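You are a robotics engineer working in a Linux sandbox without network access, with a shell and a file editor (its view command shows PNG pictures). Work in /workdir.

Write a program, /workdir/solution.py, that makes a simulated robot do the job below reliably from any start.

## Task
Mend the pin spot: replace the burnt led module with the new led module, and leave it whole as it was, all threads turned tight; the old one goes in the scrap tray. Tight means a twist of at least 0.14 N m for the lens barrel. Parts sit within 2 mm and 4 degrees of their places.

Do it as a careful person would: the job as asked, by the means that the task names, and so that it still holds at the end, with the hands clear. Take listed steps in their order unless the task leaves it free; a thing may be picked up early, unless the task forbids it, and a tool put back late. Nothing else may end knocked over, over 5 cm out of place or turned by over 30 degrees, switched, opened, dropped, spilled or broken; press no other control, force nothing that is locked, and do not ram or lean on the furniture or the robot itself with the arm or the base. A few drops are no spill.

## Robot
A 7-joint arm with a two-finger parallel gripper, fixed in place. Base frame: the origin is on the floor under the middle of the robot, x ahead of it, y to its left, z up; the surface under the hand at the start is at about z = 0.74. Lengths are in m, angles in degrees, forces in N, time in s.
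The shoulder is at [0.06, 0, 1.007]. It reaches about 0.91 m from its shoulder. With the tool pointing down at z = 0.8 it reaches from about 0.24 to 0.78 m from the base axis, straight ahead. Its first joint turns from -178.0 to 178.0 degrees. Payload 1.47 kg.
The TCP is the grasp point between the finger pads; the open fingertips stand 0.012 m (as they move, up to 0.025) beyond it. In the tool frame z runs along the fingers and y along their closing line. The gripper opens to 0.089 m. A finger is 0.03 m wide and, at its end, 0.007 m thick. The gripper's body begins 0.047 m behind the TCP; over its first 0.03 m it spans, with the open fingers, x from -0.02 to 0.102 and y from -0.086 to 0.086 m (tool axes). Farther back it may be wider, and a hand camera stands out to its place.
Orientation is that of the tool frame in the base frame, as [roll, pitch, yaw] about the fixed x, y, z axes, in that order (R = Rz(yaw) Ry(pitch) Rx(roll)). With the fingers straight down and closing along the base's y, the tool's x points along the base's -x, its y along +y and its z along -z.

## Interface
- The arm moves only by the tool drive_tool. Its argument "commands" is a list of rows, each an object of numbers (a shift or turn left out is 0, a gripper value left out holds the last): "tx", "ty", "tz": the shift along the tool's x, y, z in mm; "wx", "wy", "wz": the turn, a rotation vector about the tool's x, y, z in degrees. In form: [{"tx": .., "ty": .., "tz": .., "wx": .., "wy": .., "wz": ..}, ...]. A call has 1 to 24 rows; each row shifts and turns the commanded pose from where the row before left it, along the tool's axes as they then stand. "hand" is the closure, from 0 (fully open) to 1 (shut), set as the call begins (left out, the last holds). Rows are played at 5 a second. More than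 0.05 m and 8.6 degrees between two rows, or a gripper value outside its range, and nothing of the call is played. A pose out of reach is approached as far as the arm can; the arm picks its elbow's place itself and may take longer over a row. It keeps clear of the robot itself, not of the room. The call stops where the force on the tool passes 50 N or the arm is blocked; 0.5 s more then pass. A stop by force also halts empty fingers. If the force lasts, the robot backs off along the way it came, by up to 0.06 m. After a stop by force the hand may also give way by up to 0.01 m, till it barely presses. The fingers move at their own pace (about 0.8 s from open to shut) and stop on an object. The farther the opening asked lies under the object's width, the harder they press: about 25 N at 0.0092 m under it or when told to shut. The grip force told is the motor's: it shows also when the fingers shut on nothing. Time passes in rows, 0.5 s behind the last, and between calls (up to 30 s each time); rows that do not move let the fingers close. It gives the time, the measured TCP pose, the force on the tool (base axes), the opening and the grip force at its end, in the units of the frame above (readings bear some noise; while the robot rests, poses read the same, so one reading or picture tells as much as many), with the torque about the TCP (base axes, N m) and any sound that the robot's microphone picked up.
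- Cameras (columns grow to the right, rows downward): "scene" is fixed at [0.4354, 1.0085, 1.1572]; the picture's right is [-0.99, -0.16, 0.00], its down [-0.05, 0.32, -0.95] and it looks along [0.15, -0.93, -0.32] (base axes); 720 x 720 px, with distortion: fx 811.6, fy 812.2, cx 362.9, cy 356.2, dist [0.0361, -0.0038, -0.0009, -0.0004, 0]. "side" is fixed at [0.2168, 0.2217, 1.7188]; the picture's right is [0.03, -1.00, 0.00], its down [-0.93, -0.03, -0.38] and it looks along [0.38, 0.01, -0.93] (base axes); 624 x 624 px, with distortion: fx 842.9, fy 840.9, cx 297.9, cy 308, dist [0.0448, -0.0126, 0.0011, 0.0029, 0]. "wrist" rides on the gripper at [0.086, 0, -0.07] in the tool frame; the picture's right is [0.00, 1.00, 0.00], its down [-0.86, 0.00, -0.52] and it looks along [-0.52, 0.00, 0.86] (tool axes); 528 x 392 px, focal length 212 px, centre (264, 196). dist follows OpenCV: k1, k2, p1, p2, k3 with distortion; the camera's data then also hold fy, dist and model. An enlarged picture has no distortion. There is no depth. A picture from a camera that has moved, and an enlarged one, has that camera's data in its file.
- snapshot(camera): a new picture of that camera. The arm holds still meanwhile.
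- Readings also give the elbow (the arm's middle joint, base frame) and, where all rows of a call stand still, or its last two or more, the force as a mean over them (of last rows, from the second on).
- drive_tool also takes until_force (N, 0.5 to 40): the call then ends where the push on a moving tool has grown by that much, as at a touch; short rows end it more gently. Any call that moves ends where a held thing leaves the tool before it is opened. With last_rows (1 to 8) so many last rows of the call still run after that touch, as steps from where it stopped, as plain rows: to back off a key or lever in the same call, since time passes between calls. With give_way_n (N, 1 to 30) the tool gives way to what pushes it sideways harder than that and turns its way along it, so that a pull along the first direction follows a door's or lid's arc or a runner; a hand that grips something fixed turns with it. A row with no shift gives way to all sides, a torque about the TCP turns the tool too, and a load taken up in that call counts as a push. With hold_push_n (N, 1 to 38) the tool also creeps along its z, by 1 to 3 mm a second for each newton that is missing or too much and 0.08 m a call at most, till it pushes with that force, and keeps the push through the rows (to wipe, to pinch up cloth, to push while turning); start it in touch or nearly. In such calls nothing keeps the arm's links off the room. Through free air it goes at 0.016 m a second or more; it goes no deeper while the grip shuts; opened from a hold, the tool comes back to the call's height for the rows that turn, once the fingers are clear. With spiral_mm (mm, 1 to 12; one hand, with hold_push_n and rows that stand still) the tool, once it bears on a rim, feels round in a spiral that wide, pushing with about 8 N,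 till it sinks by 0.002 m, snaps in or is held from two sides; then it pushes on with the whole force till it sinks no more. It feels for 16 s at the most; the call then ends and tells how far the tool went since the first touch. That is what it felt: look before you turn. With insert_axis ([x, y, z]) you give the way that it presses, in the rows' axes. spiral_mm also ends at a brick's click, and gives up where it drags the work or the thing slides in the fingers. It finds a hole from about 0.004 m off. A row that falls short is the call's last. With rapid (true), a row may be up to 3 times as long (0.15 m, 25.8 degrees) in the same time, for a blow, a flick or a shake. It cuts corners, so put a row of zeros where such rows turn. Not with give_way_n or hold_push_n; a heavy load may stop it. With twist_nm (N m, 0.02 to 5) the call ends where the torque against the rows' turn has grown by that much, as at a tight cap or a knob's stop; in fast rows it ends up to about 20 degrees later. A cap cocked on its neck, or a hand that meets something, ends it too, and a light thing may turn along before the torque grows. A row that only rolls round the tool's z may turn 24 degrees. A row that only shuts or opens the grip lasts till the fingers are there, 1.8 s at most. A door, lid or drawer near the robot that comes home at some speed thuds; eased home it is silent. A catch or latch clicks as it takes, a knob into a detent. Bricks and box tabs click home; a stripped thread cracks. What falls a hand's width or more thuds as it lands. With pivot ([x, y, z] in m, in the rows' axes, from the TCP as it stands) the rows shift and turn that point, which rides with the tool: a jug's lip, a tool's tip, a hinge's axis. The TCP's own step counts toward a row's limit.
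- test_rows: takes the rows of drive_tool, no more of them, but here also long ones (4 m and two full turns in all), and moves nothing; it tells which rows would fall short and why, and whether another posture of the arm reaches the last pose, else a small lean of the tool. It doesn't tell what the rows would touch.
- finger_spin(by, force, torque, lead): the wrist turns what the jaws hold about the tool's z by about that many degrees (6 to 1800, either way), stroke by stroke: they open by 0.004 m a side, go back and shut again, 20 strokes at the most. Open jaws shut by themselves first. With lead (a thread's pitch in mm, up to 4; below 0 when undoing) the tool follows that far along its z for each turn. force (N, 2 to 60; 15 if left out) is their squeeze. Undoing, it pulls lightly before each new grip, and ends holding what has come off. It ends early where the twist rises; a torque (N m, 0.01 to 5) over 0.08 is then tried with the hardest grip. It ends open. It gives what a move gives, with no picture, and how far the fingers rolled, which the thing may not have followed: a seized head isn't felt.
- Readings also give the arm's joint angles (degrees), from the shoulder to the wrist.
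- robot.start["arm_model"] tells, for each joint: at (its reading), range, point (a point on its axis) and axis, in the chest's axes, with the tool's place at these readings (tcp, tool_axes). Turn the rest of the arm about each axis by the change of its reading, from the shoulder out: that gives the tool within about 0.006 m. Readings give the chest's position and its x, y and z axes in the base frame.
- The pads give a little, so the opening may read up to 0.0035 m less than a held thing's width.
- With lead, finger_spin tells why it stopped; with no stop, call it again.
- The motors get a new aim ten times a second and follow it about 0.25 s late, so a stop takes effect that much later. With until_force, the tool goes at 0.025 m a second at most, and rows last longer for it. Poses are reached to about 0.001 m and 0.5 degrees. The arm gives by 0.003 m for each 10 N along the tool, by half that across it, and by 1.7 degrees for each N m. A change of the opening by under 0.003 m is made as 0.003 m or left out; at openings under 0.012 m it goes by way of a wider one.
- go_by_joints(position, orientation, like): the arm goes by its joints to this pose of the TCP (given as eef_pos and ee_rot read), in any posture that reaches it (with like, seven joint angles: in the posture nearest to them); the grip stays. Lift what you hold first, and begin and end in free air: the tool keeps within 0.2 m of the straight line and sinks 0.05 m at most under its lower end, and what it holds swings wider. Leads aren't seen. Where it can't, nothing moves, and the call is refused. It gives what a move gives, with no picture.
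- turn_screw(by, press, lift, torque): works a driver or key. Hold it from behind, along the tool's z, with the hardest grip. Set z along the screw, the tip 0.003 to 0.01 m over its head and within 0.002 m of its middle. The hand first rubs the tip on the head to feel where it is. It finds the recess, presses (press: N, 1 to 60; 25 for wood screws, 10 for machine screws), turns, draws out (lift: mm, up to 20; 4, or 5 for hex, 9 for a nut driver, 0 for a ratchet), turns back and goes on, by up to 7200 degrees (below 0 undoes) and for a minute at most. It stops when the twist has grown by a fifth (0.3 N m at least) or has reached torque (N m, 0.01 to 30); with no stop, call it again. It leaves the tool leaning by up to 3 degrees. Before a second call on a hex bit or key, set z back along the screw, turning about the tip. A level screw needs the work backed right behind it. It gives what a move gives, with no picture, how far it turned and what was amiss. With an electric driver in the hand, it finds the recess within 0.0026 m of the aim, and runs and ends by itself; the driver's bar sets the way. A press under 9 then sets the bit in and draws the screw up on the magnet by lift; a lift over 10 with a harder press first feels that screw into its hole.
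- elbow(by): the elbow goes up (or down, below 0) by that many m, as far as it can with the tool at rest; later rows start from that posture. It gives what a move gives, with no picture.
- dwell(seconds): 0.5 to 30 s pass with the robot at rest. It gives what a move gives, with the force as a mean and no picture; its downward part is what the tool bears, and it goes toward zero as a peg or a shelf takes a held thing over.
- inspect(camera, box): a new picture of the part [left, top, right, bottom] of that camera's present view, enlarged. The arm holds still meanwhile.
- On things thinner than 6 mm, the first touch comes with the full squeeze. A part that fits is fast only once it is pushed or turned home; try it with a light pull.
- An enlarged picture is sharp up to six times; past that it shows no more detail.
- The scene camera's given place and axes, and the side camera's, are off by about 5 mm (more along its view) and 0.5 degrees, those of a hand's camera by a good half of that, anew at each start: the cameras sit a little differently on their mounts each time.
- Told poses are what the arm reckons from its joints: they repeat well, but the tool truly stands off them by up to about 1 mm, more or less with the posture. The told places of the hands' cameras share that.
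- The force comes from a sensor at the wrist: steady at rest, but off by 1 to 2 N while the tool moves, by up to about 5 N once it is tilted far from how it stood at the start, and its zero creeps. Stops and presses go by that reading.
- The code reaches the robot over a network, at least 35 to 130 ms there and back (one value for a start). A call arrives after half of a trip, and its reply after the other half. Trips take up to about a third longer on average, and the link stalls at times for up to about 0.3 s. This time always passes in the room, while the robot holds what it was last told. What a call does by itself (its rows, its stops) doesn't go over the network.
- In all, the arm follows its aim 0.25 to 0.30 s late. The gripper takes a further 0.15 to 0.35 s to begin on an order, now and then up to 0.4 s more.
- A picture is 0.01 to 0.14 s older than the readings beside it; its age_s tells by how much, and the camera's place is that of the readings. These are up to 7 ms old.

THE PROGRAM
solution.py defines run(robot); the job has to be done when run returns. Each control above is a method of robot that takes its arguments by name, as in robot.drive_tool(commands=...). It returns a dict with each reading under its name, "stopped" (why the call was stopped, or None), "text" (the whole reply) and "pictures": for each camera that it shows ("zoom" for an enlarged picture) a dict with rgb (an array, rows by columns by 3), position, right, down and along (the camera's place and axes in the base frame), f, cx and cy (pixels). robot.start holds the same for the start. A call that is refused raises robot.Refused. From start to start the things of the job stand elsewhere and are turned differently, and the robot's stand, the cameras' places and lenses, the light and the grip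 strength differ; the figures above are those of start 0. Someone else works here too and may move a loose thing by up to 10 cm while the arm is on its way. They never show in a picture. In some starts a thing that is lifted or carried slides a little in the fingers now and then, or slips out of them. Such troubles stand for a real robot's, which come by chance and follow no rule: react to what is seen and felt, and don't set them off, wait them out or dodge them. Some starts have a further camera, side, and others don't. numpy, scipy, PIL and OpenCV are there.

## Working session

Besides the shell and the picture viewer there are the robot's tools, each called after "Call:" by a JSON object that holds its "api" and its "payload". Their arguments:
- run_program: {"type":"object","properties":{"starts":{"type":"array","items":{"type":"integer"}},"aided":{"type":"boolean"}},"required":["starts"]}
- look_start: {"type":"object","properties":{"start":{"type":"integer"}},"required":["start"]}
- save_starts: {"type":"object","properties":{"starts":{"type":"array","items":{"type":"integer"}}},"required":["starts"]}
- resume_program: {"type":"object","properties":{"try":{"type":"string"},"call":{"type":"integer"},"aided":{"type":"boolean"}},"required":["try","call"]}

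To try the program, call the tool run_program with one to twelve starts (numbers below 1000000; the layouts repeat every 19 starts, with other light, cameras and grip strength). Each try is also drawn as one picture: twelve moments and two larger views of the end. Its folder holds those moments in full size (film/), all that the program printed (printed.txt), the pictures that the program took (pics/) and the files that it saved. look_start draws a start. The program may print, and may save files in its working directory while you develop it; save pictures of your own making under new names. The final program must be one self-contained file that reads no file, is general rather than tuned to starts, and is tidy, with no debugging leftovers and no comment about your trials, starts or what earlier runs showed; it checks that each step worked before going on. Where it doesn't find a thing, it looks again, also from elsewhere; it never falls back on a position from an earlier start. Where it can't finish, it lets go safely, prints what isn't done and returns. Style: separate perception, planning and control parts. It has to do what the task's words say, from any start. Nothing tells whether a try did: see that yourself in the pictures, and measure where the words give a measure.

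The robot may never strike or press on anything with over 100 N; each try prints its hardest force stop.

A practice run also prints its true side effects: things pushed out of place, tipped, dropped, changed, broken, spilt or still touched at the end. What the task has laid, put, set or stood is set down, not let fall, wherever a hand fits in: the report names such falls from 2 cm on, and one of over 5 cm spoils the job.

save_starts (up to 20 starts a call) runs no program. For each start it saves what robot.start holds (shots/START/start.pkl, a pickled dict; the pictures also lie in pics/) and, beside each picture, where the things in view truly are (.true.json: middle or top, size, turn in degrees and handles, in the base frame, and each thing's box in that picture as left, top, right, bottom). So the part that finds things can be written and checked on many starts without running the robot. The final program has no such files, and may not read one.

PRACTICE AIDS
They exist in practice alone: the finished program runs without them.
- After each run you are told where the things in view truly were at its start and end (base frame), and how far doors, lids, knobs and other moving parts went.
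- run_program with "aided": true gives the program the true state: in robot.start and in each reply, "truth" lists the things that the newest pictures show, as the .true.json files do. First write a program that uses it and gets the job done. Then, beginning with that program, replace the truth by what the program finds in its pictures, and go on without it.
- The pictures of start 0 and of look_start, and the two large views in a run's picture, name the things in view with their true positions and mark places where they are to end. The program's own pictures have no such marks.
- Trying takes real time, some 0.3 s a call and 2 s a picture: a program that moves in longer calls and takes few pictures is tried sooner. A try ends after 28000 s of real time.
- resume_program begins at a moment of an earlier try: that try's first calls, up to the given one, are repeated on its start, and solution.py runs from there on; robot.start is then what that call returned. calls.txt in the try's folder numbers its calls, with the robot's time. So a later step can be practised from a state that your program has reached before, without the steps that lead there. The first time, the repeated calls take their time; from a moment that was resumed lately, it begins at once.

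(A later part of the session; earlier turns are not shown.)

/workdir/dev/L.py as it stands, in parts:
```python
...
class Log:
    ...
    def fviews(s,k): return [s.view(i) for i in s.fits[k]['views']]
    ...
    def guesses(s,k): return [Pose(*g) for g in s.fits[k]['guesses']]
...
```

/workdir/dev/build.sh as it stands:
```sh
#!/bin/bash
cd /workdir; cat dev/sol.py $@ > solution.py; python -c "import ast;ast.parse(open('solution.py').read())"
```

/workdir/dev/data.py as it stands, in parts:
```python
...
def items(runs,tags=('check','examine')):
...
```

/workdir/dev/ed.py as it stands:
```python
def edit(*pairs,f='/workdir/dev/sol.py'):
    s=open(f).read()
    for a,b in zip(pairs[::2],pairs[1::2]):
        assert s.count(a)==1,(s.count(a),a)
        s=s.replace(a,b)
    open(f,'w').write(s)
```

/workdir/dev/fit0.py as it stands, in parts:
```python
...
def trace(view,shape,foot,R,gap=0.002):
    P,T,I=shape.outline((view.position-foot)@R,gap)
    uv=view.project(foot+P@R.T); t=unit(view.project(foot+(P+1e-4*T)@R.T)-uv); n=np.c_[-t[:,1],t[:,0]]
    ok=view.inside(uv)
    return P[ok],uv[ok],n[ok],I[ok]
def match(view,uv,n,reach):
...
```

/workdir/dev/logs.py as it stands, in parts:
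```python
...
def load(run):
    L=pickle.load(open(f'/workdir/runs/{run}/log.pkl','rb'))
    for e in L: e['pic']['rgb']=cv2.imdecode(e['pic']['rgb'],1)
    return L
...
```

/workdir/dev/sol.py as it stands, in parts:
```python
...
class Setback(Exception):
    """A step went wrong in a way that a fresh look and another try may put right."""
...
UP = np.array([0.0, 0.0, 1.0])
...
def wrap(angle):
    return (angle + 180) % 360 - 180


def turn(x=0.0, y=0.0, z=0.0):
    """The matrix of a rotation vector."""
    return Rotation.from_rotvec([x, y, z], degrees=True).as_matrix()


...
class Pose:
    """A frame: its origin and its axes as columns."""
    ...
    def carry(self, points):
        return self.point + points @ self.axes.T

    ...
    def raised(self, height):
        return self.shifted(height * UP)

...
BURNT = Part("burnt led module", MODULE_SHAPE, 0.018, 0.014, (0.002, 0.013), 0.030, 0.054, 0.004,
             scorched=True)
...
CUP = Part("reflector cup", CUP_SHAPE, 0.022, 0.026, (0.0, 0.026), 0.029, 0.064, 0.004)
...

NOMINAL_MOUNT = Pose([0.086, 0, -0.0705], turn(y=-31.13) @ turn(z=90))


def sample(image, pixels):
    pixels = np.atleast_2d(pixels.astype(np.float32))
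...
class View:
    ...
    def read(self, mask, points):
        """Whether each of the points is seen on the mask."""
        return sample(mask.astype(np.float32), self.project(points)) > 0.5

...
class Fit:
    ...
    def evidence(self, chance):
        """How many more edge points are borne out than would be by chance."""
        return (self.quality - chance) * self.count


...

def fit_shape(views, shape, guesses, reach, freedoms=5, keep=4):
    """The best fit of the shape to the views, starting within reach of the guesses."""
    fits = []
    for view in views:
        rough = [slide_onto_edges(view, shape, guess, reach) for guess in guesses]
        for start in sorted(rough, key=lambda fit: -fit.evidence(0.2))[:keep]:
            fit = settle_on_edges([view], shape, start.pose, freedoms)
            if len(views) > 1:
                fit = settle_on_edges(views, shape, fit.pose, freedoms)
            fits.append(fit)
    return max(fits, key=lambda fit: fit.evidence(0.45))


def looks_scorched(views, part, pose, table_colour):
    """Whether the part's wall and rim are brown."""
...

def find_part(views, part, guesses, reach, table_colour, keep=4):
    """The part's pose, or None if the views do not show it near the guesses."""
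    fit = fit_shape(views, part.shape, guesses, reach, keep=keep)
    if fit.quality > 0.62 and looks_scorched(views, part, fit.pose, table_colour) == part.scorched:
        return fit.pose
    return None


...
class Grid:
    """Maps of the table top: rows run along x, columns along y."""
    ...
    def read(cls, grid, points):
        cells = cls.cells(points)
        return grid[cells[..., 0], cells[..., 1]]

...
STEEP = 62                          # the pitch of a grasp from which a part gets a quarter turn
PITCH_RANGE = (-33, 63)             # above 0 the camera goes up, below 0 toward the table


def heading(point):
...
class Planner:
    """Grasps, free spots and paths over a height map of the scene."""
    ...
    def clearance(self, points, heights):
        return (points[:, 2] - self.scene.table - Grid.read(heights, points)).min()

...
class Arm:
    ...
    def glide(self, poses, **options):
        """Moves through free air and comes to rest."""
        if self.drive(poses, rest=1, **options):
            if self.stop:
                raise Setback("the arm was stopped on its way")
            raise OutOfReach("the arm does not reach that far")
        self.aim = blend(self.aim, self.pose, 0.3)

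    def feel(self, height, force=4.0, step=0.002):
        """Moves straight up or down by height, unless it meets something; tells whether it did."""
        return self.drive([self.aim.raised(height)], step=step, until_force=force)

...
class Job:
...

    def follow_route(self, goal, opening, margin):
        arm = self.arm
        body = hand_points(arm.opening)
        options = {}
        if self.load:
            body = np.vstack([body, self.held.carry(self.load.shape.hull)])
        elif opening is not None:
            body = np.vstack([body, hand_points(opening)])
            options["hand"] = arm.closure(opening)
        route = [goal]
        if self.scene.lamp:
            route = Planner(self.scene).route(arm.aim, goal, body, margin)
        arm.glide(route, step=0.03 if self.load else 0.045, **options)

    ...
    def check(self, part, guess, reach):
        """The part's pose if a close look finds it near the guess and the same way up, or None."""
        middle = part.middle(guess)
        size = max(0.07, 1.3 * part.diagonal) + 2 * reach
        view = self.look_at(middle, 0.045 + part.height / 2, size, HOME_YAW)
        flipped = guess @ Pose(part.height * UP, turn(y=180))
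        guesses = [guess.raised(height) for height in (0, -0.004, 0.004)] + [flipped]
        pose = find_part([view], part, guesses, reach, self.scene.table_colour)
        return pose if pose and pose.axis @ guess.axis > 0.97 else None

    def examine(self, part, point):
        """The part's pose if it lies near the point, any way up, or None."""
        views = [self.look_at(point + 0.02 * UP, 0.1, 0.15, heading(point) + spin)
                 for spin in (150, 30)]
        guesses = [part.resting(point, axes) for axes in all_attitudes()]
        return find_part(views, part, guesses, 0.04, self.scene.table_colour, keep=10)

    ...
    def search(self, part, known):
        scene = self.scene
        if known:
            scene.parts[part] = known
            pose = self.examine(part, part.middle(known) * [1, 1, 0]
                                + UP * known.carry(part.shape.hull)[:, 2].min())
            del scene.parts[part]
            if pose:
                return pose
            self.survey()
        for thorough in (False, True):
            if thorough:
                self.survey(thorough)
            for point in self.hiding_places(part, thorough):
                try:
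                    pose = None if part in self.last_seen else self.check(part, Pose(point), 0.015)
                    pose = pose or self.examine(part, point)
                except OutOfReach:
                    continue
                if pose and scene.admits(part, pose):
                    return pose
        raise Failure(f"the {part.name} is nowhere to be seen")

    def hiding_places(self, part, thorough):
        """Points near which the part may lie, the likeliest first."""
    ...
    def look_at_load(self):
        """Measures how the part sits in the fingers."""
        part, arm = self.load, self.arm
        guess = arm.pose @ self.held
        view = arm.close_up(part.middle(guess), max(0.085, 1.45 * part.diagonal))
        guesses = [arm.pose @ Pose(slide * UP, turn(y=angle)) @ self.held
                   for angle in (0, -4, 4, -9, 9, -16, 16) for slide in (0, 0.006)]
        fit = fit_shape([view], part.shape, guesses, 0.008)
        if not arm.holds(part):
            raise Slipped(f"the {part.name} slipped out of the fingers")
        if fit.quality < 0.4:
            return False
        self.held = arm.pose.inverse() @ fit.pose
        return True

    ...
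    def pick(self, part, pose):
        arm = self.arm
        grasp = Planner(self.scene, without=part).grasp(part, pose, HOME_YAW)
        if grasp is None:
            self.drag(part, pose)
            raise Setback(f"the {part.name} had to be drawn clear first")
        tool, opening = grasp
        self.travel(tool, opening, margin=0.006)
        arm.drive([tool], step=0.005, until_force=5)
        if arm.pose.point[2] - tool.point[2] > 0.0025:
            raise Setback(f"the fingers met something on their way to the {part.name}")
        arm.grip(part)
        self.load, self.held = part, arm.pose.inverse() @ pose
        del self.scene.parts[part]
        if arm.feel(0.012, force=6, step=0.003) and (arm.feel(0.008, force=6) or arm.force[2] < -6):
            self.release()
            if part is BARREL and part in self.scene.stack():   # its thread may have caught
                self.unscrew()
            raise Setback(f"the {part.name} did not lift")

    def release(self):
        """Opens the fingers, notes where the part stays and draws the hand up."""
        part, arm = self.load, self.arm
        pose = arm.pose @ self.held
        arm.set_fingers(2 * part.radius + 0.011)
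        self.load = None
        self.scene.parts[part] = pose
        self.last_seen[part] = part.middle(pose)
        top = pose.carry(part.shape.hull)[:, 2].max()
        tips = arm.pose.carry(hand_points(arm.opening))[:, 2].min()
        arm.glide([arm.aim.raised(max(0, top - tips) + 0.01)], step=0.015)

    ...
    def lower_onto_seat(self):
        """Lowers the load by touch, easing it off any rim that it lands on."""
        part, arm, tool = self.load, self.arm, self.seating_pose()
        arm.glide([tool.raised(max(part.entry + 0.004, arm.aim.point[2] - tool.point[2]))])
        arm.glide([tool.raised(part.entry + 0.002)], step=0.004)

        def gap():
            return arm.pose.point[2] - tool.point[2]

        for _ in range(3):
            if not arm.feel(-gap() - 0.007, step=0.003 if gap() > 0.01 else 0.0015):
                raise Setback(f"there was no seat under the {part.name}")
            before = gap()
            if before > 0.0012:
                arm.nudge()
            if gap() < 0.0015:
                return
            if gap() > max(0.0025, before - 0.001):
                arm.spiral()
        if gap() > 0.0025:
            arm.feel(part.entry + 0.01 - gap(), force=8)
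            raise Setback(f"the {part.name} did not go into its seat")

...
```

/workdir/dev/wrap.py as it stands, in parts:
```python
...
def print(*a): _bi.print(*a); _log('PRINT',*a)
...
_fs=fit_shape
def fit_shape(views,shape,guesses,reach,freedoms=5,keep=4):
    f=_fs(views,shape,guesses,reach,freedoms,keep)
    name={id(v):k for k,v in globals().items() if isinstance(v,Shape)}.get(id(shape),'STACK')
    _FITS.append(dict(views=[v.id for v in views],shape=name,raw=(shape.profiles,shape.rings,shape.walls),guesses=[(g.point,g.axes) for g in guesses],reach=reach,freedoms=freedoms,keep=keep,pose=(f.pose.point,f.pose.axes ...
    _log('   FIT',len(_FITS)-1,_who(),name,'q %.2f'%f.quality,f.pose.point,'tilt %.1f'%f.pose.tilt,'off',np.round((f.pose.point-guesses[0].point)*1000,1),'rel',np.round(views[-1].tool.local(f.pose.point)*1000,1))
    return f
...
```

View /tmp/m.png

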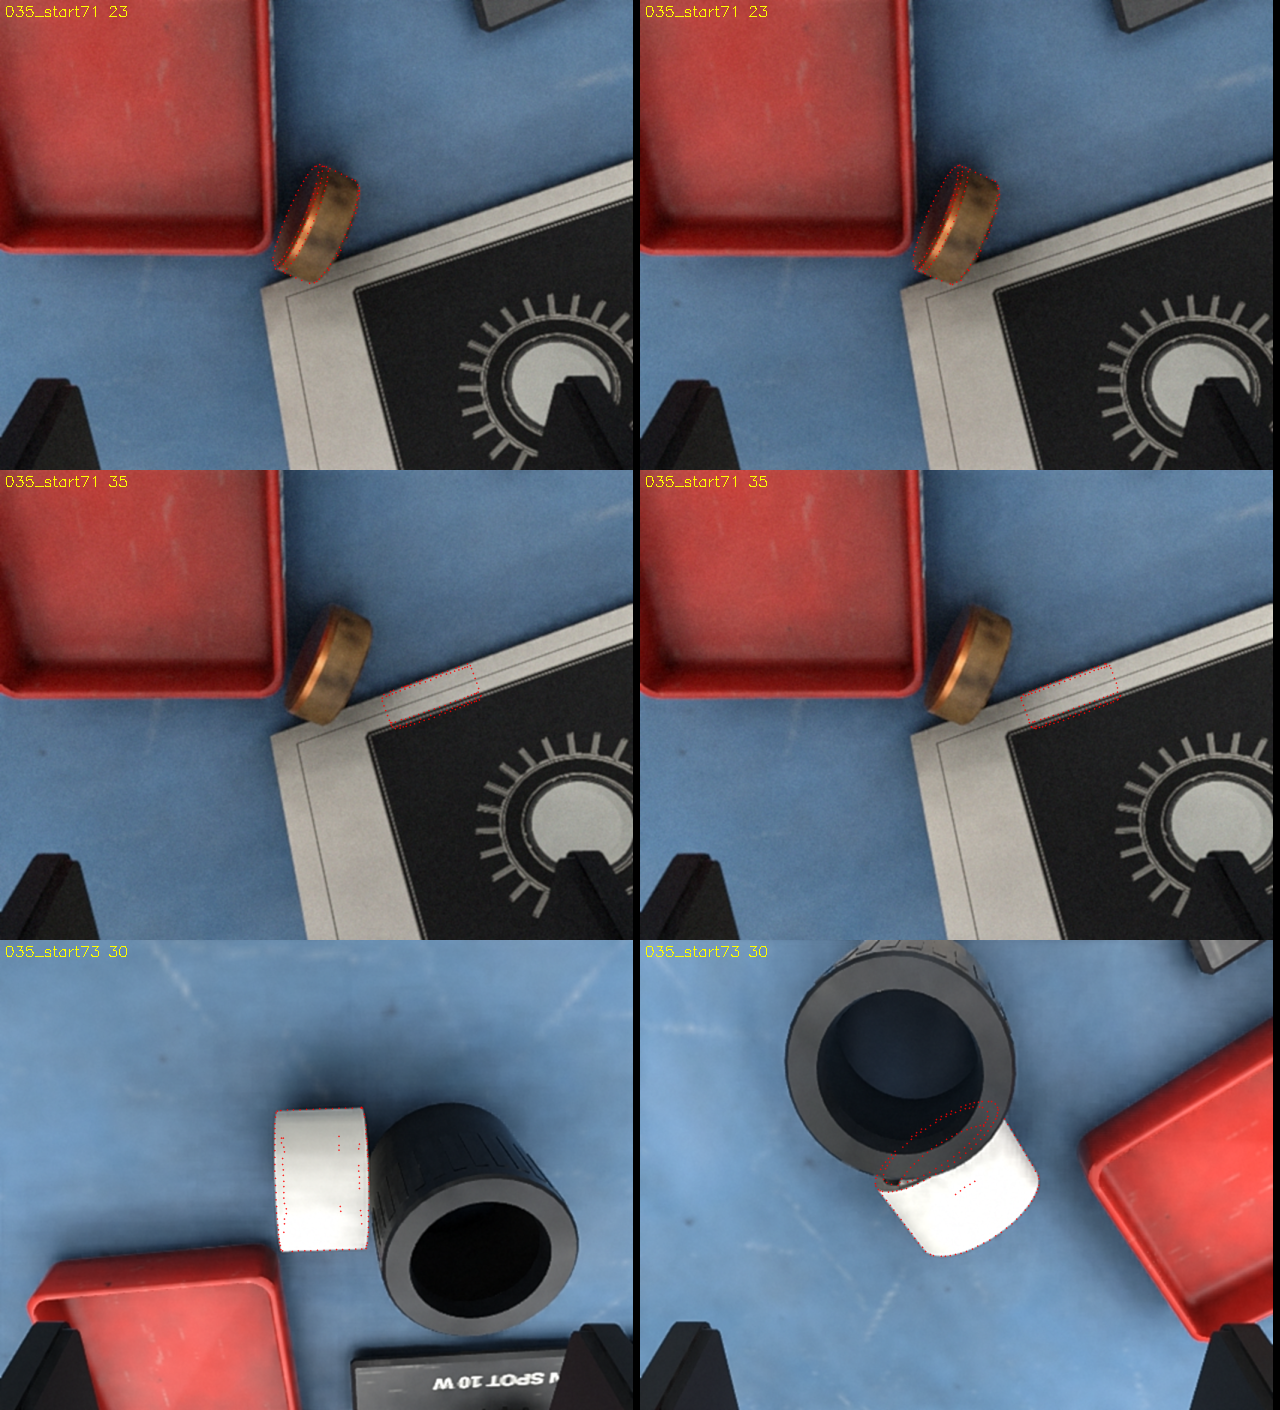

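```bash
cd /workdir; sed -n 66,92p runs/035_start73/trace.txt | sed 's/ J \[.*//' | cut -c1-220; grep -c . runs/035_start73/calls.txt; sed -n 64,72p runs/035_start73/calls.txt | cut -c1-200
```

```text
      TRUE lens barrel [0.59, 0.25, 0.825] foot 0.797 yaw -89.0 tilt 0
54 unscrew<take_apart 3  105.1 [0.5897, 0.2501, 0.8385] [180.0, -0.2, -174.8] F [0.2, -0.3, -0.9] Tz 0.0 w 0.0536 28.1  
      TRUE lens barrel [0.59, 0.25, 0.827] foot 0.799 yaw -89.0 tilt 0
55 unscrew<take_apart 1  105.9 [0.5903, 0.2502, 0.8366] [179.9, -0.2, -174.8] F [0.0, 0.1, 0.0] Tz 0.0 w 0.0536 27.6  
      TRUE lens barrel [0.59, 0.251, 0.825] foot 0.797 yaw -89.0 tilt 0
56 leave_barrel<unscrew<take_apart 1 {'hand': 0.24} 107.1 [0.5901, 0.2503, 0.8355] [179.9, -0.2, -174.8] F [0.0, 0.2, 0.0] Tz 0.01 w 0.068 0.0  
57 leave_barrel<unscrew<take_apart 4  108.5 [0.5898, 0.2502, 0.886] [179.9, -0.2, -174.8] F [0.3, 0.3, 0.0] Tz 0.0 w 0.068 0.1  
58 follow_route<travel<survey 12 {'hand': 0.0} 111.5 [0.4497, -0.0003, 1.1095] [179.9, 0.2, 160.2] F [0.3, 0.4, -0.1] Tz 0.0 w 0.0888 0.0  
60 follow_route<travel<survey 10 {'hand': 0.0} 114.3 [0.5698, 0.2402, 1.0898] [-180.0, -0.1, 175.2] F [0.2, -0.1, -0.1] Tz 0.0 w 0.0888 0.0  
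   MAP 1 lamp [0.5899 0.2499 0.7398] tray [0.53   0.115  0.7398] parts ['burnt', 'reflector', 'mounted', 'lens', 'new'] strays [[], [[0.94, 0.46], [0.69, -0.41], [0.16, -0.32], [0.26, -0.46], [0.99, 0.58]]]
62 follow_route<travel<look_at 9 {'hand': 0.0} 117.9 [0.5894, 0.2499, 0.8983] [-179.8, 0.2, 135.2] F [0.0, 0.1, 0.2] Tz 0.0 w 0.0888 0.1  
   FIT 7 check<locate<take_apart BARREL_SHAPE q 0.80 [0.59   0.2502 0.7966] tilt 0.2 off [ 0.1  0.3 -0.2] rel [  0.1   1.  101.7]
64 follow_route<travel<pick 9 {'hand': 0.21} 120.8 [0.5908, 0.2504, 0.8772] [179.9, 0.0, 95.3] F [0.0, 0.3, -0.1] Tz 0.0 w 0.0699 0.0  
65 pick<take_apart 9 {'until_force': 5} 123.2 [0.5907, 0.2503, 0.8369] [179.9, 0.0, 95.3] F [-0.1, 0.1, 0.6] Tz 0.01 w 0.0699 0.1  
66 pick<take_apart 1 {'hand': 0.62} 124.6 [0.5902, 0.2505, 0.8369] [-180.0, 0.0, 95.4] F [-1.9, 0.2, 0.6] Tz 0.01 w 0.0536 28.2  
      TRUE lens barrel [0.59, 0.25, 0.825] foot 0.797 yaw -90.0 tilt 0
67 pick<take_apart 4 {'until_force': 6} 126.0 [0.5904, 0.2502, 0.8487] [179.9, 0.0, 95.3] F [0.1, 0.1, -0.7] Tz -0.01 w 0.0536 28.0  
      TRUE lens barrel [0.591, 0.25, 0.837] foot 0.809 yaw -90.0 tilt 0
68 follow_route<travel<approach 13  129.3 [0.458, 0.2043, 0.8071] [177.9, -0.8, 93.5] F [7.9, 2.9, 12.5] Tz 0.08 w 0.0536 28.6  
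      TRUE reflector cup [0.542, 0.187, 0.771] foot 0.74 yaw 13.0 tilt 90
      TRUE mounted lens [0.538, 0.206, 0.772] foot 0.741 yaw 13.0 tilt 90
      TRUE lens barrel [0.461, 0.207, 0.772] foot 0.738 yaw -100.0 tilt 11
INJECT drop lens barrel row 1 of 4
70 follow_route<travel<set_down 1  130.3 [0.4516, 0.2023, 0.7999] [179.4, -0.6, 93.4] F [3.0, 1.8, 4.3] Tz 0.01 w 0.0521 28.2  
      TRUE lens barrel [0.452, 0.203, 0.768] foot 0.74 yaw -101.0 tilt 0
71 follow_route<travel<set_down 3 {'hand': 0.33} 131.5 [0.4424, 0.2545, 0.7867] [-179.6, -0.1, 93.4] F [0.1, 0.1, 0.3] Tz 0.01 w 0.0596 0.1  
      TRUE lens barrel [0.447, 0.222, 0.768] foot 0.74 yaw -96.0 tilt 0
425
64 120.8 s drive_tool
65 123.2 s drive_tool
66 124.6 s drive_tool
67 126.0 s drive_tool
68 129.3 s drive_tool
69 129.4 s inspect
70 130.3 s drive_tool
71 131.5 s drive_tool
72 132.9 s drive_tool
```

```bash
cd /workdir; python - <<'E'
import glob,re,numpy as np
from scipy.spatial.transform import Rotation as R
# true position of the held part relative to the tool, call by call
seen=0
for d in sorted(glob.glob('runs/0[1-3][0-9]_*')):
    try: T=open(d+'/trace.txt').read().split('\n')
    except: continue
    if len(T)<200: continue
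    seen+=1
    for i,l in enumerate(T):
        m=re.match(r'\s+FIT \d+ look_at_load\S* (\w+) q (\S+) \[.*?\] tilt (\S+) off \[(.*?)\]',l)
        if m:
            off=np.array(m.group(4).split(),float)
            if np.linalg.norm(off)>3.5: print(d[5:],m.group(1)[:6],'q',m.group(2),'tilt',m.group(3),off)
        m=re.match(r'(\d+) (follow_route\S*).* F \[(.*?)\]',l)
        if m:
            F=np.array(m.group(3).split(','),float)
            if np.linalg.norm(F)>6: print(d[5:],'FORCE',m.group(1),m.group(2),F)
print(seen)
E
```

```text
013_start3 STACK q 0.51 tilt 4.1 [-6.2  2.7 -5.4]
015_start7 MODULE q 0.79 tilt 0.2 [ 0.6 -0.3 -4.4]
019_start22 LENS_S q 0.86 tilt 0.5 [ 0.1  0.2 -4.7]
031_start40 BARREL q 0.77 tilt 0.3 [-0.1  0.1 -6.2]
032_start45 MODULE q 0.80 tilt 0.1 [ 0.7  0.  -3.5]
032_start46 BARREL q 0.80 tilt 0.6 [-0.7  0.6 -6. ]
032_start49 BARREL q 0.71 tilt 0.2 [ 0.1 -0.  -9.1]
032_start51 FORCE 69 follow_route<travel<approach [2.8 0.5 6.3]
032_start51 FORCE 70 follow_route<travel<approach [2.8 0.4 6.2]
035_start67 FORCE 88 follow_route<travel<approach [ 0.5 -6.1 10.3]
035_start73 FORCE 68 follow_route<travel<approach [ 7.9  2.9 12.5]
035_start73 LENS_S q 0.86 tilt 4.0 [-6.7 -2.6 -0.2]
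79
```

```bash
cd /workdir; f(){ n=$(grep -n "^$2 " runs/$1/trace.txt | cut -d: -f1); sed -n "$((n-$3)),$((n+$4))p" runs/$1/trace.txt | sed 's/ J \[.*//' | cut -c1-200; echo; }; f 032_start51 69 3 10; f 035_start67 88 4 12; grep -n -B8 -A1 'look_at_load.*-9.1\]' runs/032_start49/trace.txt | sed 's/ J \[.*//' | cut -c1-200
```

```text
INJECT drop lens barrel row 6 of 12
68 follow_route<travel<approach 6  138.3 [0.5549, 0.071, 0.877] [179.9, -0.2, 92.0] F [0.3, 0.0, -1.0] Tz 0.0 w 0.0539 28.2  
      TRUE lens barrel [0.555, 0.071, 0.865] foot 0.837 yaw -85.0 tilt 0
69 follow_route<travel<approach 4 {'hand': 0.33} 139.7 [0.5087, 0.055, 0.8157] [179.2, -0.2, 93.4] F [2.8, 0.5, 6.3] Tz 0.05 w 0.0612 2.6  ['heard: thud']
      TRUE lens barrel [0.541, 0.067, 0.768] foot 0.74 yaw -82.0 tilt 1
70 follow_route<travel<approach 4  141.1 [0.5085, 0.0549, 0.8156] [179.1, -0.1, 93.4] F [2.8, 0.4, 6.2] Tz 0.03 w 0.0612 2.1  
PRINT Trying again: the part slipped out of the fingers.
71 recover<take_apart 8  143.3 [0.5085, 0.0549, 0.8156] [179.1, -0.1, 93.4] F [2.8, 0.6, 6.3] Tz 0.04 w 0.0612 2.5  
72 recover<take_apart 1 {'hand': 0.0} 145.2 [0.5083, 0.0549, 0.8157] [179.0, -0.1, 93.4] F [0.5, 0.2, -0.2] Tz 0.0 w 0.0889 0.1  
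      TRUE lens barrel [0.541, 0.067, 0.768] foot 0.74 yaw -82.0 tilt 0
73 recover<take_apart 6 {'until_force': 8} 147.1 [0.5063, 0.0542, 0.8415] [-179.9, 0.2, 93.4] F [0.4, 0.1, 0.1] Tz 0.0 w 0.0889 0.0  
74 follow_route<travel<survey 15 {'hand': 0.0} 150.7 [0.4522, 0.0008, 1.107] [-179.6, -0.8, 160.1] F [0.5, -0.1, 0.1] Tz 0.0 w 0.0889 0.1  
76 follow_route<travel<survey 10 {'hand': 0.0} 153.5 [0.5707, 0.2409, 1.0846] [-179.7, -0.5, 175.3] F [0.3, -0.1, 0.1] Tz 0.0 w 0.0889 0.1  
   MAP 2 lamp [0.6398 0.1001 0.7397] tray [ 0.54   -0.1     0.7397] parts ['burnt', 'reflector', 'mounted', 'new'] strays [[[0.54, 0.07]], [[0.66, -0.39], [1.08, 0.7], [1.01, 0.58], [1.0, -0.59], [0.4

      TRUE lens barrel [0.445, 0.061, 0.779] foot 0.746 yaw -47.0 tilt 90
INJECT drop lens barrel row 14 of 24
87 follow_route<travel<approach 14  167.7 [0.4706, 0.1345, 0.8088] [-180.0, 0.0, 110.4] F [0.4, 0.1, -1.1] Tz -0.01 w 0.0522 27.8  
      TRUE lens barrel [0.471, 0.134, 0.798] foot 0.765 yaw 21.0 tilt 90
88 follow_route<travel<approach 4 {'hand': 0.33} 169.1 [0.4803, 0.1525, 0.8053] [-179.6, 0.8, 129.7] F [0.5, -6.1, 10.3] Tz 0.07 w 0.0629 4.4  
      TRUE lens barrel [0.476, 0.14, 0.767] foot 0.736 yaw 27.0 tilt 90
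89 follow_route<travel<approach 4  170.5 [0.4794, 0.154, 0.8017] [-179.9, 0.2, 129.9] F [0.9, -2.6, 3.8] Tz 0.03 w 0.0625 1.5  
      TRUE lens barrel [0.479, 0.142, 0.767] foot 0.74 yaw 27.0 tilt 90
PRINT Trying again: the part slipped out of the fingers.
90 recover<take_apart 8  172.9 [0.4793, 0.1541, 0.8016] [-179.9, 0.2, 129.9] F [0.9, -2.4, 3.9] Tz 0.02 w 0.0625 1.3  
91 recover<take_apart 1 {'hand': 0.0} 174.6 [0.4795, 0.1544, 0.8018] [-179.9, 0.3, 130.0] F [0.2, 0.2, -0.1] Tz 0.0 w 0.0888 0.0  
      TRUE lens barrel [0.471, 0.138, 0.767] foot 0.732 yaw 27.0 tilt 90
92 recover<take_apart 6 {'until_force': 8} 176.3 [0.4775, 0.1553, 0.8299] [-179.9, 0.3, 130.0] F [0.6, 0.3, -0.2] Tz -0.01 w 0.0888 0.1  
93 follow_route<travel<survey 13 {'hand': 0.0} 179.6 [0.4497, 0.0001, 1.1074] [179.8, -0.3, 159.9] F [0.5, 0.2, -0.2] Tz 0.0 w 0.0888 0.0  
95 follow_route<travel<survey 10 {'hand': 0.0} 182.5 [0.5685, 0.2414, 1.0886] [-179.9, -0.3, 175.4] F [0.5, 0.1, -0.3] Tz 0.0 w 0.0888 0.1  
   MAP 3 lamp [0.5897 0.1507 0.7399] tray [ 0.58   -0.04    0.7399] parts ['burnt', 'reflector', 'mounted', 'new'] strays [[[0.47, 0.14], [0.38, -0.01]], [[0.71, -0.43], [0.16, -0.31], [0.35, -0.56], 
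97 follow_route<travel<look_at 11 {'hand': 0.0} 186.5 [0.4698, 0.1387, 0.8585] [179.9, 0.0, 168.6] F [0.4, 0.3, -0.2] Tz 0.0 w 0.0888 0.1  

332-286 pick<put_together 4 {'until_force': 6} 486.7 [0.4451, 0.1948, 0.7913] [179.9, 0.1, 136.9] F [-0.2, -0.4, -0.8] Tz 0.0 w 0.0528 28.3  
333-      TRUE lens barrel [0.445, 0.195, 0.77] foot 0.742 yaw -91.0 tilt 0
334-287 follow_route<travel<approach 14  490.2 [0.6257, 0.1584, 0.8997] [180.0, 0.2, 130.8] F [0.0, -0.6, -0.7] Tz -0.01 w 0.0528 27.8  
335-      TRUE lens barrel [0.626, 0.159, 0.878] foot 0.85 yaw -97.0 tilt 0
336-   FIT 37 sight_lamp<insert<put_together STACK q 0.28 [0.5901 0.1999 0.7398] tilt 0.0 off [ 0.4 -0.2  0. ] rel [ 55.3   0.2 159.7]
337-   FIT 38 sight_lamp<insert<put_together STACK q 0.68 [0.5902 0.2001 0.7398] tilt 0.0 off [ 0.5 -0.1  0. ] rel [ 55.3   0.4 159.7]
338-289 follow_route<travel<insert 3  491.5 [0.5893, 0.2004, 0.8921] [180.0, 0.2, 130.8] F [-0.1, -0.7, -0.8] Tz 0.0 w 0.0528 27.9  
339-      TRUE lens barrel [0.59, 0.201, 0.87] foot 0.842 yaw -97.0 tilt 0
340:   FIT 39 look_at_load<insert<put_together BARREL_SHAPE q 0.71 [0.5893 0.2001 0.8423] tilt 0.2 off [ 0.1 -0.  -9.1] rel [-0.1 -0.2 49.8]
341-291 insert<put_together 2  492.8 [0.5895, 0.2004, 0.8973] [180.0, 0.2, 130.8] F [0.0, -0.7, -0.6] Tz 0.0 w 0.0528 28.3  
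```

```bash
cd /workdir/dev; python - <<'E'
from ed import edit
edit(
# --- perception: floor and threshold
'''def fit_shape(views, shape, guesses, reach, freedoms=5, keep=4):
    """The best fit of the shape to the views, starting within reach of the guesses."""
    fits = []
''','''def fit_shape(views, shape, guesses, reach, freedoms=5, keep=4, floor=0.0):
    """The best fit of the shape over the floor, starting within reach of the guesses."""
    fits = []
''',
'''            fits.append(fit)
    return max(fits, key=lambda fit: fit.evidence(0.45))
''','''            if fit.pose.carry(shape.hull)[:, 2].min() > floor:
                fits.append(fit)
    return max(fits, key=lambda fit: fit.evidence(0.45), default=Fit(guesses[0]))
''',
'''def find_part(views, part, guesses, reach, table_colour, keep=4):
    """The part's pose, or None if the views do not show it near the guesses."""
    fit = fit_shape(views, part.shape, guesses, reach, keep=keep)
    if fit.quality > 0.62 and looks_scorched(views, part, fit.pose, table_colour) == part.scorched:
        return fit.pose
    return None
''','''def find_part(views, part, guesses, reach, scene, keep=4, least=WHOLE_OUTLINE):
    """The part's pose, or None if the views show less than least of it near the guesses."""
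    fit = fit_shape(views, part.shape, guesses, reach, keep=keep, floor=scene.table - 0.008)
    if fit.quality < least:
        return None
    scorched = looks_scorched(views, part, fit.pose, scene.table_colour)
    return fit.pose if scorched == part.scorched else None
''',
'''NOMINAL_MOUNT = Pose([0.086, 0, -0.0705], turn(y=-31.13) @ turn(z=90))
''','''NOMINAL_MOUNT = Pose([0.086, 0, -0.0705], turn(y=-31.13) @ turn(z=90))
WHOLE_OUTLINE = 0.62    # the least quality of the fit to a part that is in full view
HALF_HIDDEN = 0.45      # the same for a part that lies against something
''',
"find_part([view], part, guesses, reach, self.scene.table_colour)","find_part([view], part, guesses, reach, self.scene)",
"    def examine(self, part, point):\n","    def examine(self, part, point, least=WHOLE_OUTLINE):\n",
"find_part(views, part, guesses, 0.04, self.scene.table_colour, keep=10)","find_part(views, part, guesses, 0.04, self.scene, keep=10, least=least)",
'''            for point in self.hiding_places(part, thorough):
                try:
                    pose = None if part in self.last_seen else self.check(part, Pose(point), 0.015)
                    pose = pose or self.examine(part, point)
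''','''            for point in self.hiding_places(part, thorough):
                least = HALF_HIDDEN if thorough and Grid.read(scene.clutter, point) else WHOLE_OUTLINE
                try:
                    pose = None if part in self.last_seen else self.check(part, Pose(point), 0.015)
                    pose = pose or self.examine(part, point, least)
''',
# --- carrying
'''PITCH_RANGE = (-33, 63)             # above 0 the camera goes up, below 0 toward the table
''','''PITCH_RANGE = (-33, 63)             # above 0 the camera goes up, below 0 toward the table
SLIDE = 0.012                       # how far a carried part may sink in the fingers unseen
''',
'''            body = np.vstack([body, self.held.carry(self.load.shape.hull)])
''','''            body = np.vstack([body, self.load_points()])
''',
'''    def follow_route(self, goal, opening, margin):
''','''    def load_points(self):
        """Points on the load in the tool frame, where it is and where it may slide to."""
        hull = self.held.carry(self.load.shape.hull)
        return np.vstack([hull, hull - SLIDE * self.arm.aim.axes[2]])

    def follow_route(self, goal, opening, margin):
''',
'''        guesses = [arm.pose @ Pose(slide * UP, turn(y=angle)) @ self.held
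                   for angle in (0, -4, 4, -9, 9, -16, 16) for slide in (0, 0.006)]
''','''        guesses = [(arm.pose @ Pose((0, 0, 0), turn(y=angle)) @ self.held).raised(-slide)
                   for angle in (0, -4, 4, -9, 9, -16, 16) for slide in (0, 0.006)]
        guesses += [guess.raised(-slide) for slide in (0.012, 0.018, 0.024)]
''',
'''            raise Setback(f"the {part.name} did not lift")
''','''            raise Setback(f"the {part.name} did not lift")
        self.lift_clear()

    def lift_clear(self):
        """Raises the load straight up until it is seen to hang clear of what it stood in."""
        arm, planner = self.arm, Planner(self.scene)
        for _ in range(3):
            lift = 0.012 - planner.clearance(arm.aim.carry(self.load_points()), planner.close)
            if lift < 0.003:
                return
            arm.glide([arm.aim.raised(lift)], step=0.015)
            self.look_at_load()
''',
'''        arm.glide([tool.raised(part.entry + 0.002)], step=0.004)

        def gap():
            return arm.pose.point[2] - tool.point[2]

''','''
        def gap():
            return arm.pose.point[2] - tool.point[2]

        arm.feel(part.entry + 0.002 - gap(), step=0.004)
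''',
)
E
python - <<'E'
import re
s=open('/workdir/dev/wrap.py').read()
s=s.replace("def fit_shape(views,shape,guesses,reach,freedoms=5,keep=4):\n    f=_fs(views,shape,guesses,reach,freedoms,keep)","def fit_shape(views,shape,guesses,reach,freedoms=5,keep=4,floor=0.0):\n    f=_fs(views,shape,guesses,reach,freedoms,keep,floor)")
open('/workdir/dev/wrap.py','w').write(s)
E
awk 'length>100 {print NR": "length}' sol.py; python - <<'E'
from L import *
for run,ks,part in (('035_start71',(23,35),BURNT),('035_start73',(30,),CUP)):
    l=Log(run)
    for k in ks:
        f=fit_shape(l.fviews(k),part.shape,l.guesses(k),0.04,keep=10,floor=0.732); print(run,k,f.quality,f.pose.point,f.pose.tilt)
E
grep -E 'FIT|MAP' ../runs/035_start73/trace.txt | awk '/MAP 9/{p=1} p' | cut -c1-170 | head -8
```

```text
1190: 102
035_start71 23 0.6151438724425233 [ 0.6814 -0.0353  0.7575] 90.46733666980089
035_start71 35 0.6283970852276931 [ 0.6818 -0.0352  0.7573] 90.267179527924
035_start73 30 0.5017918587768484 [0.4333 0.1656 0.7621] 90.41145832616385
   MAP 9 lamp [0.5899 0.2499 0.7398] tray [0.53   0.115  0.7398] parts ['burnt', 'new', 'lens', 'mounted'] strays [[[0.66, 0.77], [0.44, 0.18]], [[0.16, 0.51], [0.17, 0.7
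   FIT 47 check<search<locate CUP_SHAPE q 0.15 [0.4351 0.1729 0.7457] tilt 1.3 off [-0.  -6.4  5.9] rel [-6.5  0.1 64.5]
   FIT 48 examine<search<locate CUP_SHAPE q 0.50 [0.4344 0.1917 0.7618] tilt 90.1 off [-0.8 12.4 22. ] rel [ 9.9 -8.6 97.2]
   FIT 49 check<search<locate CUP_SHAPE q 0.15 [0.6331 0.2054 0.7336] tilt 1.5 off [13.2  7.5 -6.2] rel [-2.8 14.5 77. ]
   FIT 50 examine<search<locate CUP_SHAPE q 0.26 [0.577  0.1702 0.7809] tilt 113.2 off [-42.9 -27.7  41.1] rel [-48.8 -14.4  78.6]
   FIT 51 check<search<locate CUP_SHAPE q 0.18 [0.6334 0.3006 0.7326] tilt 3.2 off [13.5 -1.2 -7.2] rel [ 3.3 12.9 77.9]
   FIT 52 examine<search<locate CUP_SHAPE q 0.29 [0.6331 0.3151 0.7559] tilt 91.5 off [13.3 13.3 16.1] rel [ 18.    3.9 103.8]
   FIT 53 check<search<locate CUP_SHAPE q 0.19 [0.5397 0.3059 0.7425] tilt 1.7 off [-20.2   4.    2.7] rel [ 16.2 -12.9  67.5]
```

```bash
cd /workdir/dev; python - <<'E'
from ed import edit
edit('''                least = HALF_HIDDEN if thorough and Grid.read(scene.clutter, point) else WHOLE_OUTLINE
''','''                unexplained = Grid.read(scene.clutter, point)
                least = HALF_HIDDEN if thorough and unexplained else WHOLE_OUTLINE
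''')
E
cat resume.py; cd ..; n=$(grep -n INJECT runs/035_start71/trace.txt | tail -1 | cut -d: -f1); sed -n "$n,$((n+14))p" runs/035_start71/trace.txt | cut -c1-70; grep -E '^[0-9]+ (travel|follow_route<travel<survey)' runs/035_start73/trace.txt | cut -c1-60 | sed -n '13,18p'; grep -n 'MAP 7' -B2 runs/035_start73/trace.txt | cut -c1-60
```

```text
def _main(robot):
    job=Job(robot); arm=job.arm; sc=job.scene
    arm.drive([],pause=8); arm.set_fingers(min(0.089,arm.opening+0.03)); arm.feel(0.06,force=8,step=0.01)
    at=arm.pose.point.copy()
    job.survey()
    body=np.array(_T['pin spot body']['centre']); sc.lamp=Pose(np.r_[body[:2],0.74],sc.lamp.axes); sc.parts={}
    arm.mount=Pose(*_MOUNTS[min(_MOUNTS,key=lambda k:np.linalg.norm(np.array(k)-np.r_[body[:2],_T['scrap tray']['centre'][:2]]))])
    lost=None
    for p in (BURNT,NEW,CUP,LENS,BARREL):
        t=_T[p.name]; c=np.array(t['centre']); job.last_seen[p]=c
        if p.name==_LOST[min(_MOUNTS,key=lambda k:np.linalg.norm(np.array(k)-np.r_[body[:2],_T['scrap tray']['centre'][:2]]))]: job.last_seen[p]=at; lost=p
        else: sc.parts[p]=Pose(c-UP*p.height/2)
    try:
        if lost is BURNT: job.scrap_burnt_module()
        else: job.bring(lost,job.park,job.is_parked)
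        print('done')
    except Failure as e: print(e)
    job.withdraw()
_MOUNTS={k:(a,np.array(b)) for k,(a,b) in {(0.64, 0.25, 0.632, -0.018): ([0.08653491309381521, 0.0008531621650649079, -0.07010318137013617], [[0.0002063631038176531, -0.8580300223560245, -0.5135994919681962], [0.9999902372090812, 0.0024440634610897517, -0.003681309593541507], [0.004413943904799595, -0.5135937181172663, 0.8580221499528361]]), (0.59, 0.25, 0.612, -0.014): ([0.08429045645649613, 0.0027964964563109217, -0.0691249807134637], [[0.00046235571268955436, -0.8585216913446898, -0.5127770389924338], [0.9999925940167096, 0.0023561334054117084, -0.003043114705024725], [0.0038207510946118993, -0.5127718343727831, 0.8585164225191291]]), (0.59, 0.15, 0.579, -0.035): ([0.08616378956609895, 0.0016348641996727403, -0.07216854060878301], [[0.0002219428198651459, -0.858061995170994, -0.5135460672467055], [0.9999813968931877, 0.00332082008271758, -0.005116446181407781], [0.006095622112117267, -0.5135353781358702, 0.8580467695842197]]), (0.59, 0.2, 0.61, -0.091): ([0.08605079253075956, 0.0008371211529852094, -0.06994377600928081], [[0.0002464626896728781, -0.8567120213263614, -0.5157949706724979], [0.9999914274456884, 0.0023430888699402263, -0.0034139375627487024], [0.004133314805018307, -0.515789707583864, 0.856705254600014]]), (0.64, 0.1, 0.542, -0.097): ([0.08760667661831051, 0.0008999524808084708, -0.070657646476134], [[0.00010567953865436993, -0.8583669588592971, -0.5130362099993302], [0.9999969575159192, -0.0011736693779780556, 0.002169667969067556], [-0.0024645061858130785, -0.5130348783843384, 0.858364223258651]])}.items()}
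_LOST={(0.64, 0.25, 0.632, -0.018): 'mounted lens', (0.59, 0.25, 0.612, -0.014): 'reflector cup', (0.59, 0.15, 0.579, -0.035): 'mounted lens', (0.59, 0.2, 0.61, -0.091): 'burnt led module', (0.64, 0.1, 0.542, -0.097): 'mounted lens'}
_MOUNTS[(0.59, 0.25, 0.527, 0.112)]=([0.0838516733534393, -0.0015860876147423112, -0.06957583816185522],np.array([[-0.00028272671057228825, -0.8574651686126792, -0.5145419367569921], [0.9999992796558925, -0.0008426482172263999, 0.0008547699562167199], [-0.0011665133103289206, -0.5145413244434419, 0.8574647891818564]]))
_LOST[(0.59, 0.25, 0.527, 0.112)]='mounted lens'
INJECT drop burnt led module row 2 of 11
163 follow_route<travel<approach 2  280.4 [0.5924, 0.0722, 0.8439] [-1
      TRUE burnt led module [0.592, 0.072, 0.822] foot 0.814 yaw -96.0
164 follow_route<travel<approach 4 {'hand': 0.53} 281.9 [0.5994, -0.00
      TRUE burnt led module [0.67, -0.022, 0.759] foot 0.733 yaw 123.0
      TRUE scrap tray [0.616, -0.063, 0.752] foot 0.74 yaw 156.0 tilt 
165 follow_route<travel<approach 4  283.2 [0.5993, -0.0099, 0.813] [-1
      TRUE burnt led module [0.686, -0.031, 0.758] foot 0.734 yaw 131.
PRINT Trying again: the part slipped out of the fingers.
166 recover<scrap_burnt_module 8  285.4 [0.5993, -0.0099, 0.813] [-179
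167 recover<scrap_burnt_module 1 {'hand': 0.19} 286.6 [0.5993, -0.0098
168 recover<scrap_burnt_module 6 {'until_force': 8} 288.4 [0.5995, -0.
169 follow_route<travel<survey 13 {'hand': 0.0} 291.7 [0.4498, -0.0003
171 follow_route<travel<survey 10 {'hand': 0.0} 294.5 [0.5689, 0.2399,
   MAP 7 lamp [0.5901 0.1004 0.74  ] tray [ 0.615 -0.065  0.74 ] parts
145 follow_route<travel<survey 24 {'hand': 0.0} 296.4 [0.461
146 follow_route<travel<survey 7 {'hand': 0.0} 298.4 [0.4488
147 travel<survey<recover 0 {'by': 0.2} 299.7 [0.4489, 0.000
149 follow_route<travel<survey 10 {'hand': 0.0} 302.5 [0.569
169 follow_route<travel<survey 10 {'hand': 0.0} 341.7 [0.449
171 follow_route<travel<survey 10 {'hand': 0.0} 344.7 [0.568
256-223 follow_route<travel<survey 10 {'hand': 0.0} 439.1 [0
257-225 follow_route<travel<survey 10 {'hand': 0.0} 441.8 [0
258:   MAP 7 lamp [0.5899 0.2499 0.7398] tray [0.53   0.115 
```

```bash
cd /workdir/dev; python - <<'E'
from L import *
head=open('resume.py').read().split('_MOUNTS={')[0]
M={};Ls={}
for run,key,lost in (('035_start71',(0.59,0.1,0.616,-0.063),'burnt led module'),('035_start73',(0.59,0.25,0.528,0.117),'reflector cup')):
    m=Log(run).d['views'][-1]['mount']; M[key]=(m[0].tolist(),m[1].tolist()); Ls[key]=lost
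open('resume2.py','w').write(head+f'_MOUNTS={{k:(a,np.array(b)) for k,(a,b) in {M}.items()}}\n_LOST={Ls}\n')
E
cd ..; dev/build.sh dev/wrap.py dev/resume2.py
```

```text
(no output)
```

Call:
{"api": "resume_program", "payload": {"try": "035_start71", "call": 165, "aided": true}}

```text
start 71: the program ran to its end; ended at 820 s after 227 calls; force stops 0; side effects: none; picture: runs/036_start71/film.png
truly, at the start (base frame, m): new led module middle [0.443, -0.032, 0.747], turned 29.0 degrees; reflector cup middle [0.59, 0.1, 0.817], turned -90.0 degrees; mounted lens middle [0.59, 0.1, 0.834], turned -90.0 degrees; lens barrel middle [0.59, 0.1, 0.819], turned -90.0 degrees; burnt led module middle [0.59, 0.1, 0.801], turned -90.0 degrees; scrap top [0.616, -0.062, 0.744], turned 156.0 degrees; pin spot body middle [0.59, 0.1, 0.769], turned -90.0 degrees
truly, at the end (base frame, m): new led module middle [0.443, -0.032, 0.747], turned 29.0 degrees; reflector cup middle [0.505, 0.24, 0.753], turned -96.0 degrees; mounted lens middle [0.604, 0.246, 0.75], turned -83.0 degrees; lens barrel middle [0.445, 0.105, 0.768], turned 37.0 degrees; burnt led module middle [0.675, -0.016, 0.758], turned 127.0 degrees; scrap top [0.616, -0.063, 0.744], turned 156.0 degrees; pin spot body middle [0.59, 0.1, 0.769], turned -90.0 degrees; scrap tray middle [0.616, -0.063, 0.752], turned 156.0 degrees
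Trying again: the burnt led module had to be drawn clear first.
the burnt led module is nowhere to be seen
```

Call:
{"api": "resume_program", "payload": {"try": "035_start73", "call": 222, "aided": true}}

```text
start 73: the program ran to its end; ended at 651 s after 116 calls; force stops 0; side effects: none; picture: runs/037_start73/film.png
truly, at the start (base frame, m): new led module middle [0.669, 0.111, 0.747], turned -100.0 degrees; reflector cup middle [0.59, 0.25, 0.817], turned -90.0 degrees; mounted lens middle [0.59, 0.25, 0.834], turned -90.0 degrees; lens barrel middle [0.59, 0.25, 0.819], turned -90.0 degrees; burnt led module middle [0.59, 0.25, 0.801], turned -90.0 degrees; scrap top [0.528, 0.117, 0.744], turned 1.0 degrees; scrap tray middle [0.528, 0.117, 0.752], turned 1.0 degrees; pin spot body middle [0.59, 0.25, 0.769], turned -90.0 degrees
truly, at the end (base frame, m): new led module middle [0.669, 0.111, 0.747], turned -100.0 degrees; reflector cup middle [0.325, 0.332, 0.753], turned -104.0 degrees; mounted lens middle [0.506, -0.061, 0.75], turned -179.0 degrees; lens barrel middle [0.446, 0.222, 0.768], turned -96.0 degrees; burnt led module middle [0.59, 0.25, 0.801], turned -90.0 degrees; scrap top [0.528, 0.117, 0.744], turned 1.0 degrees; scrap tray middle [0.528, 0.117, 0.752], turned 1.0 degrees
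done
```

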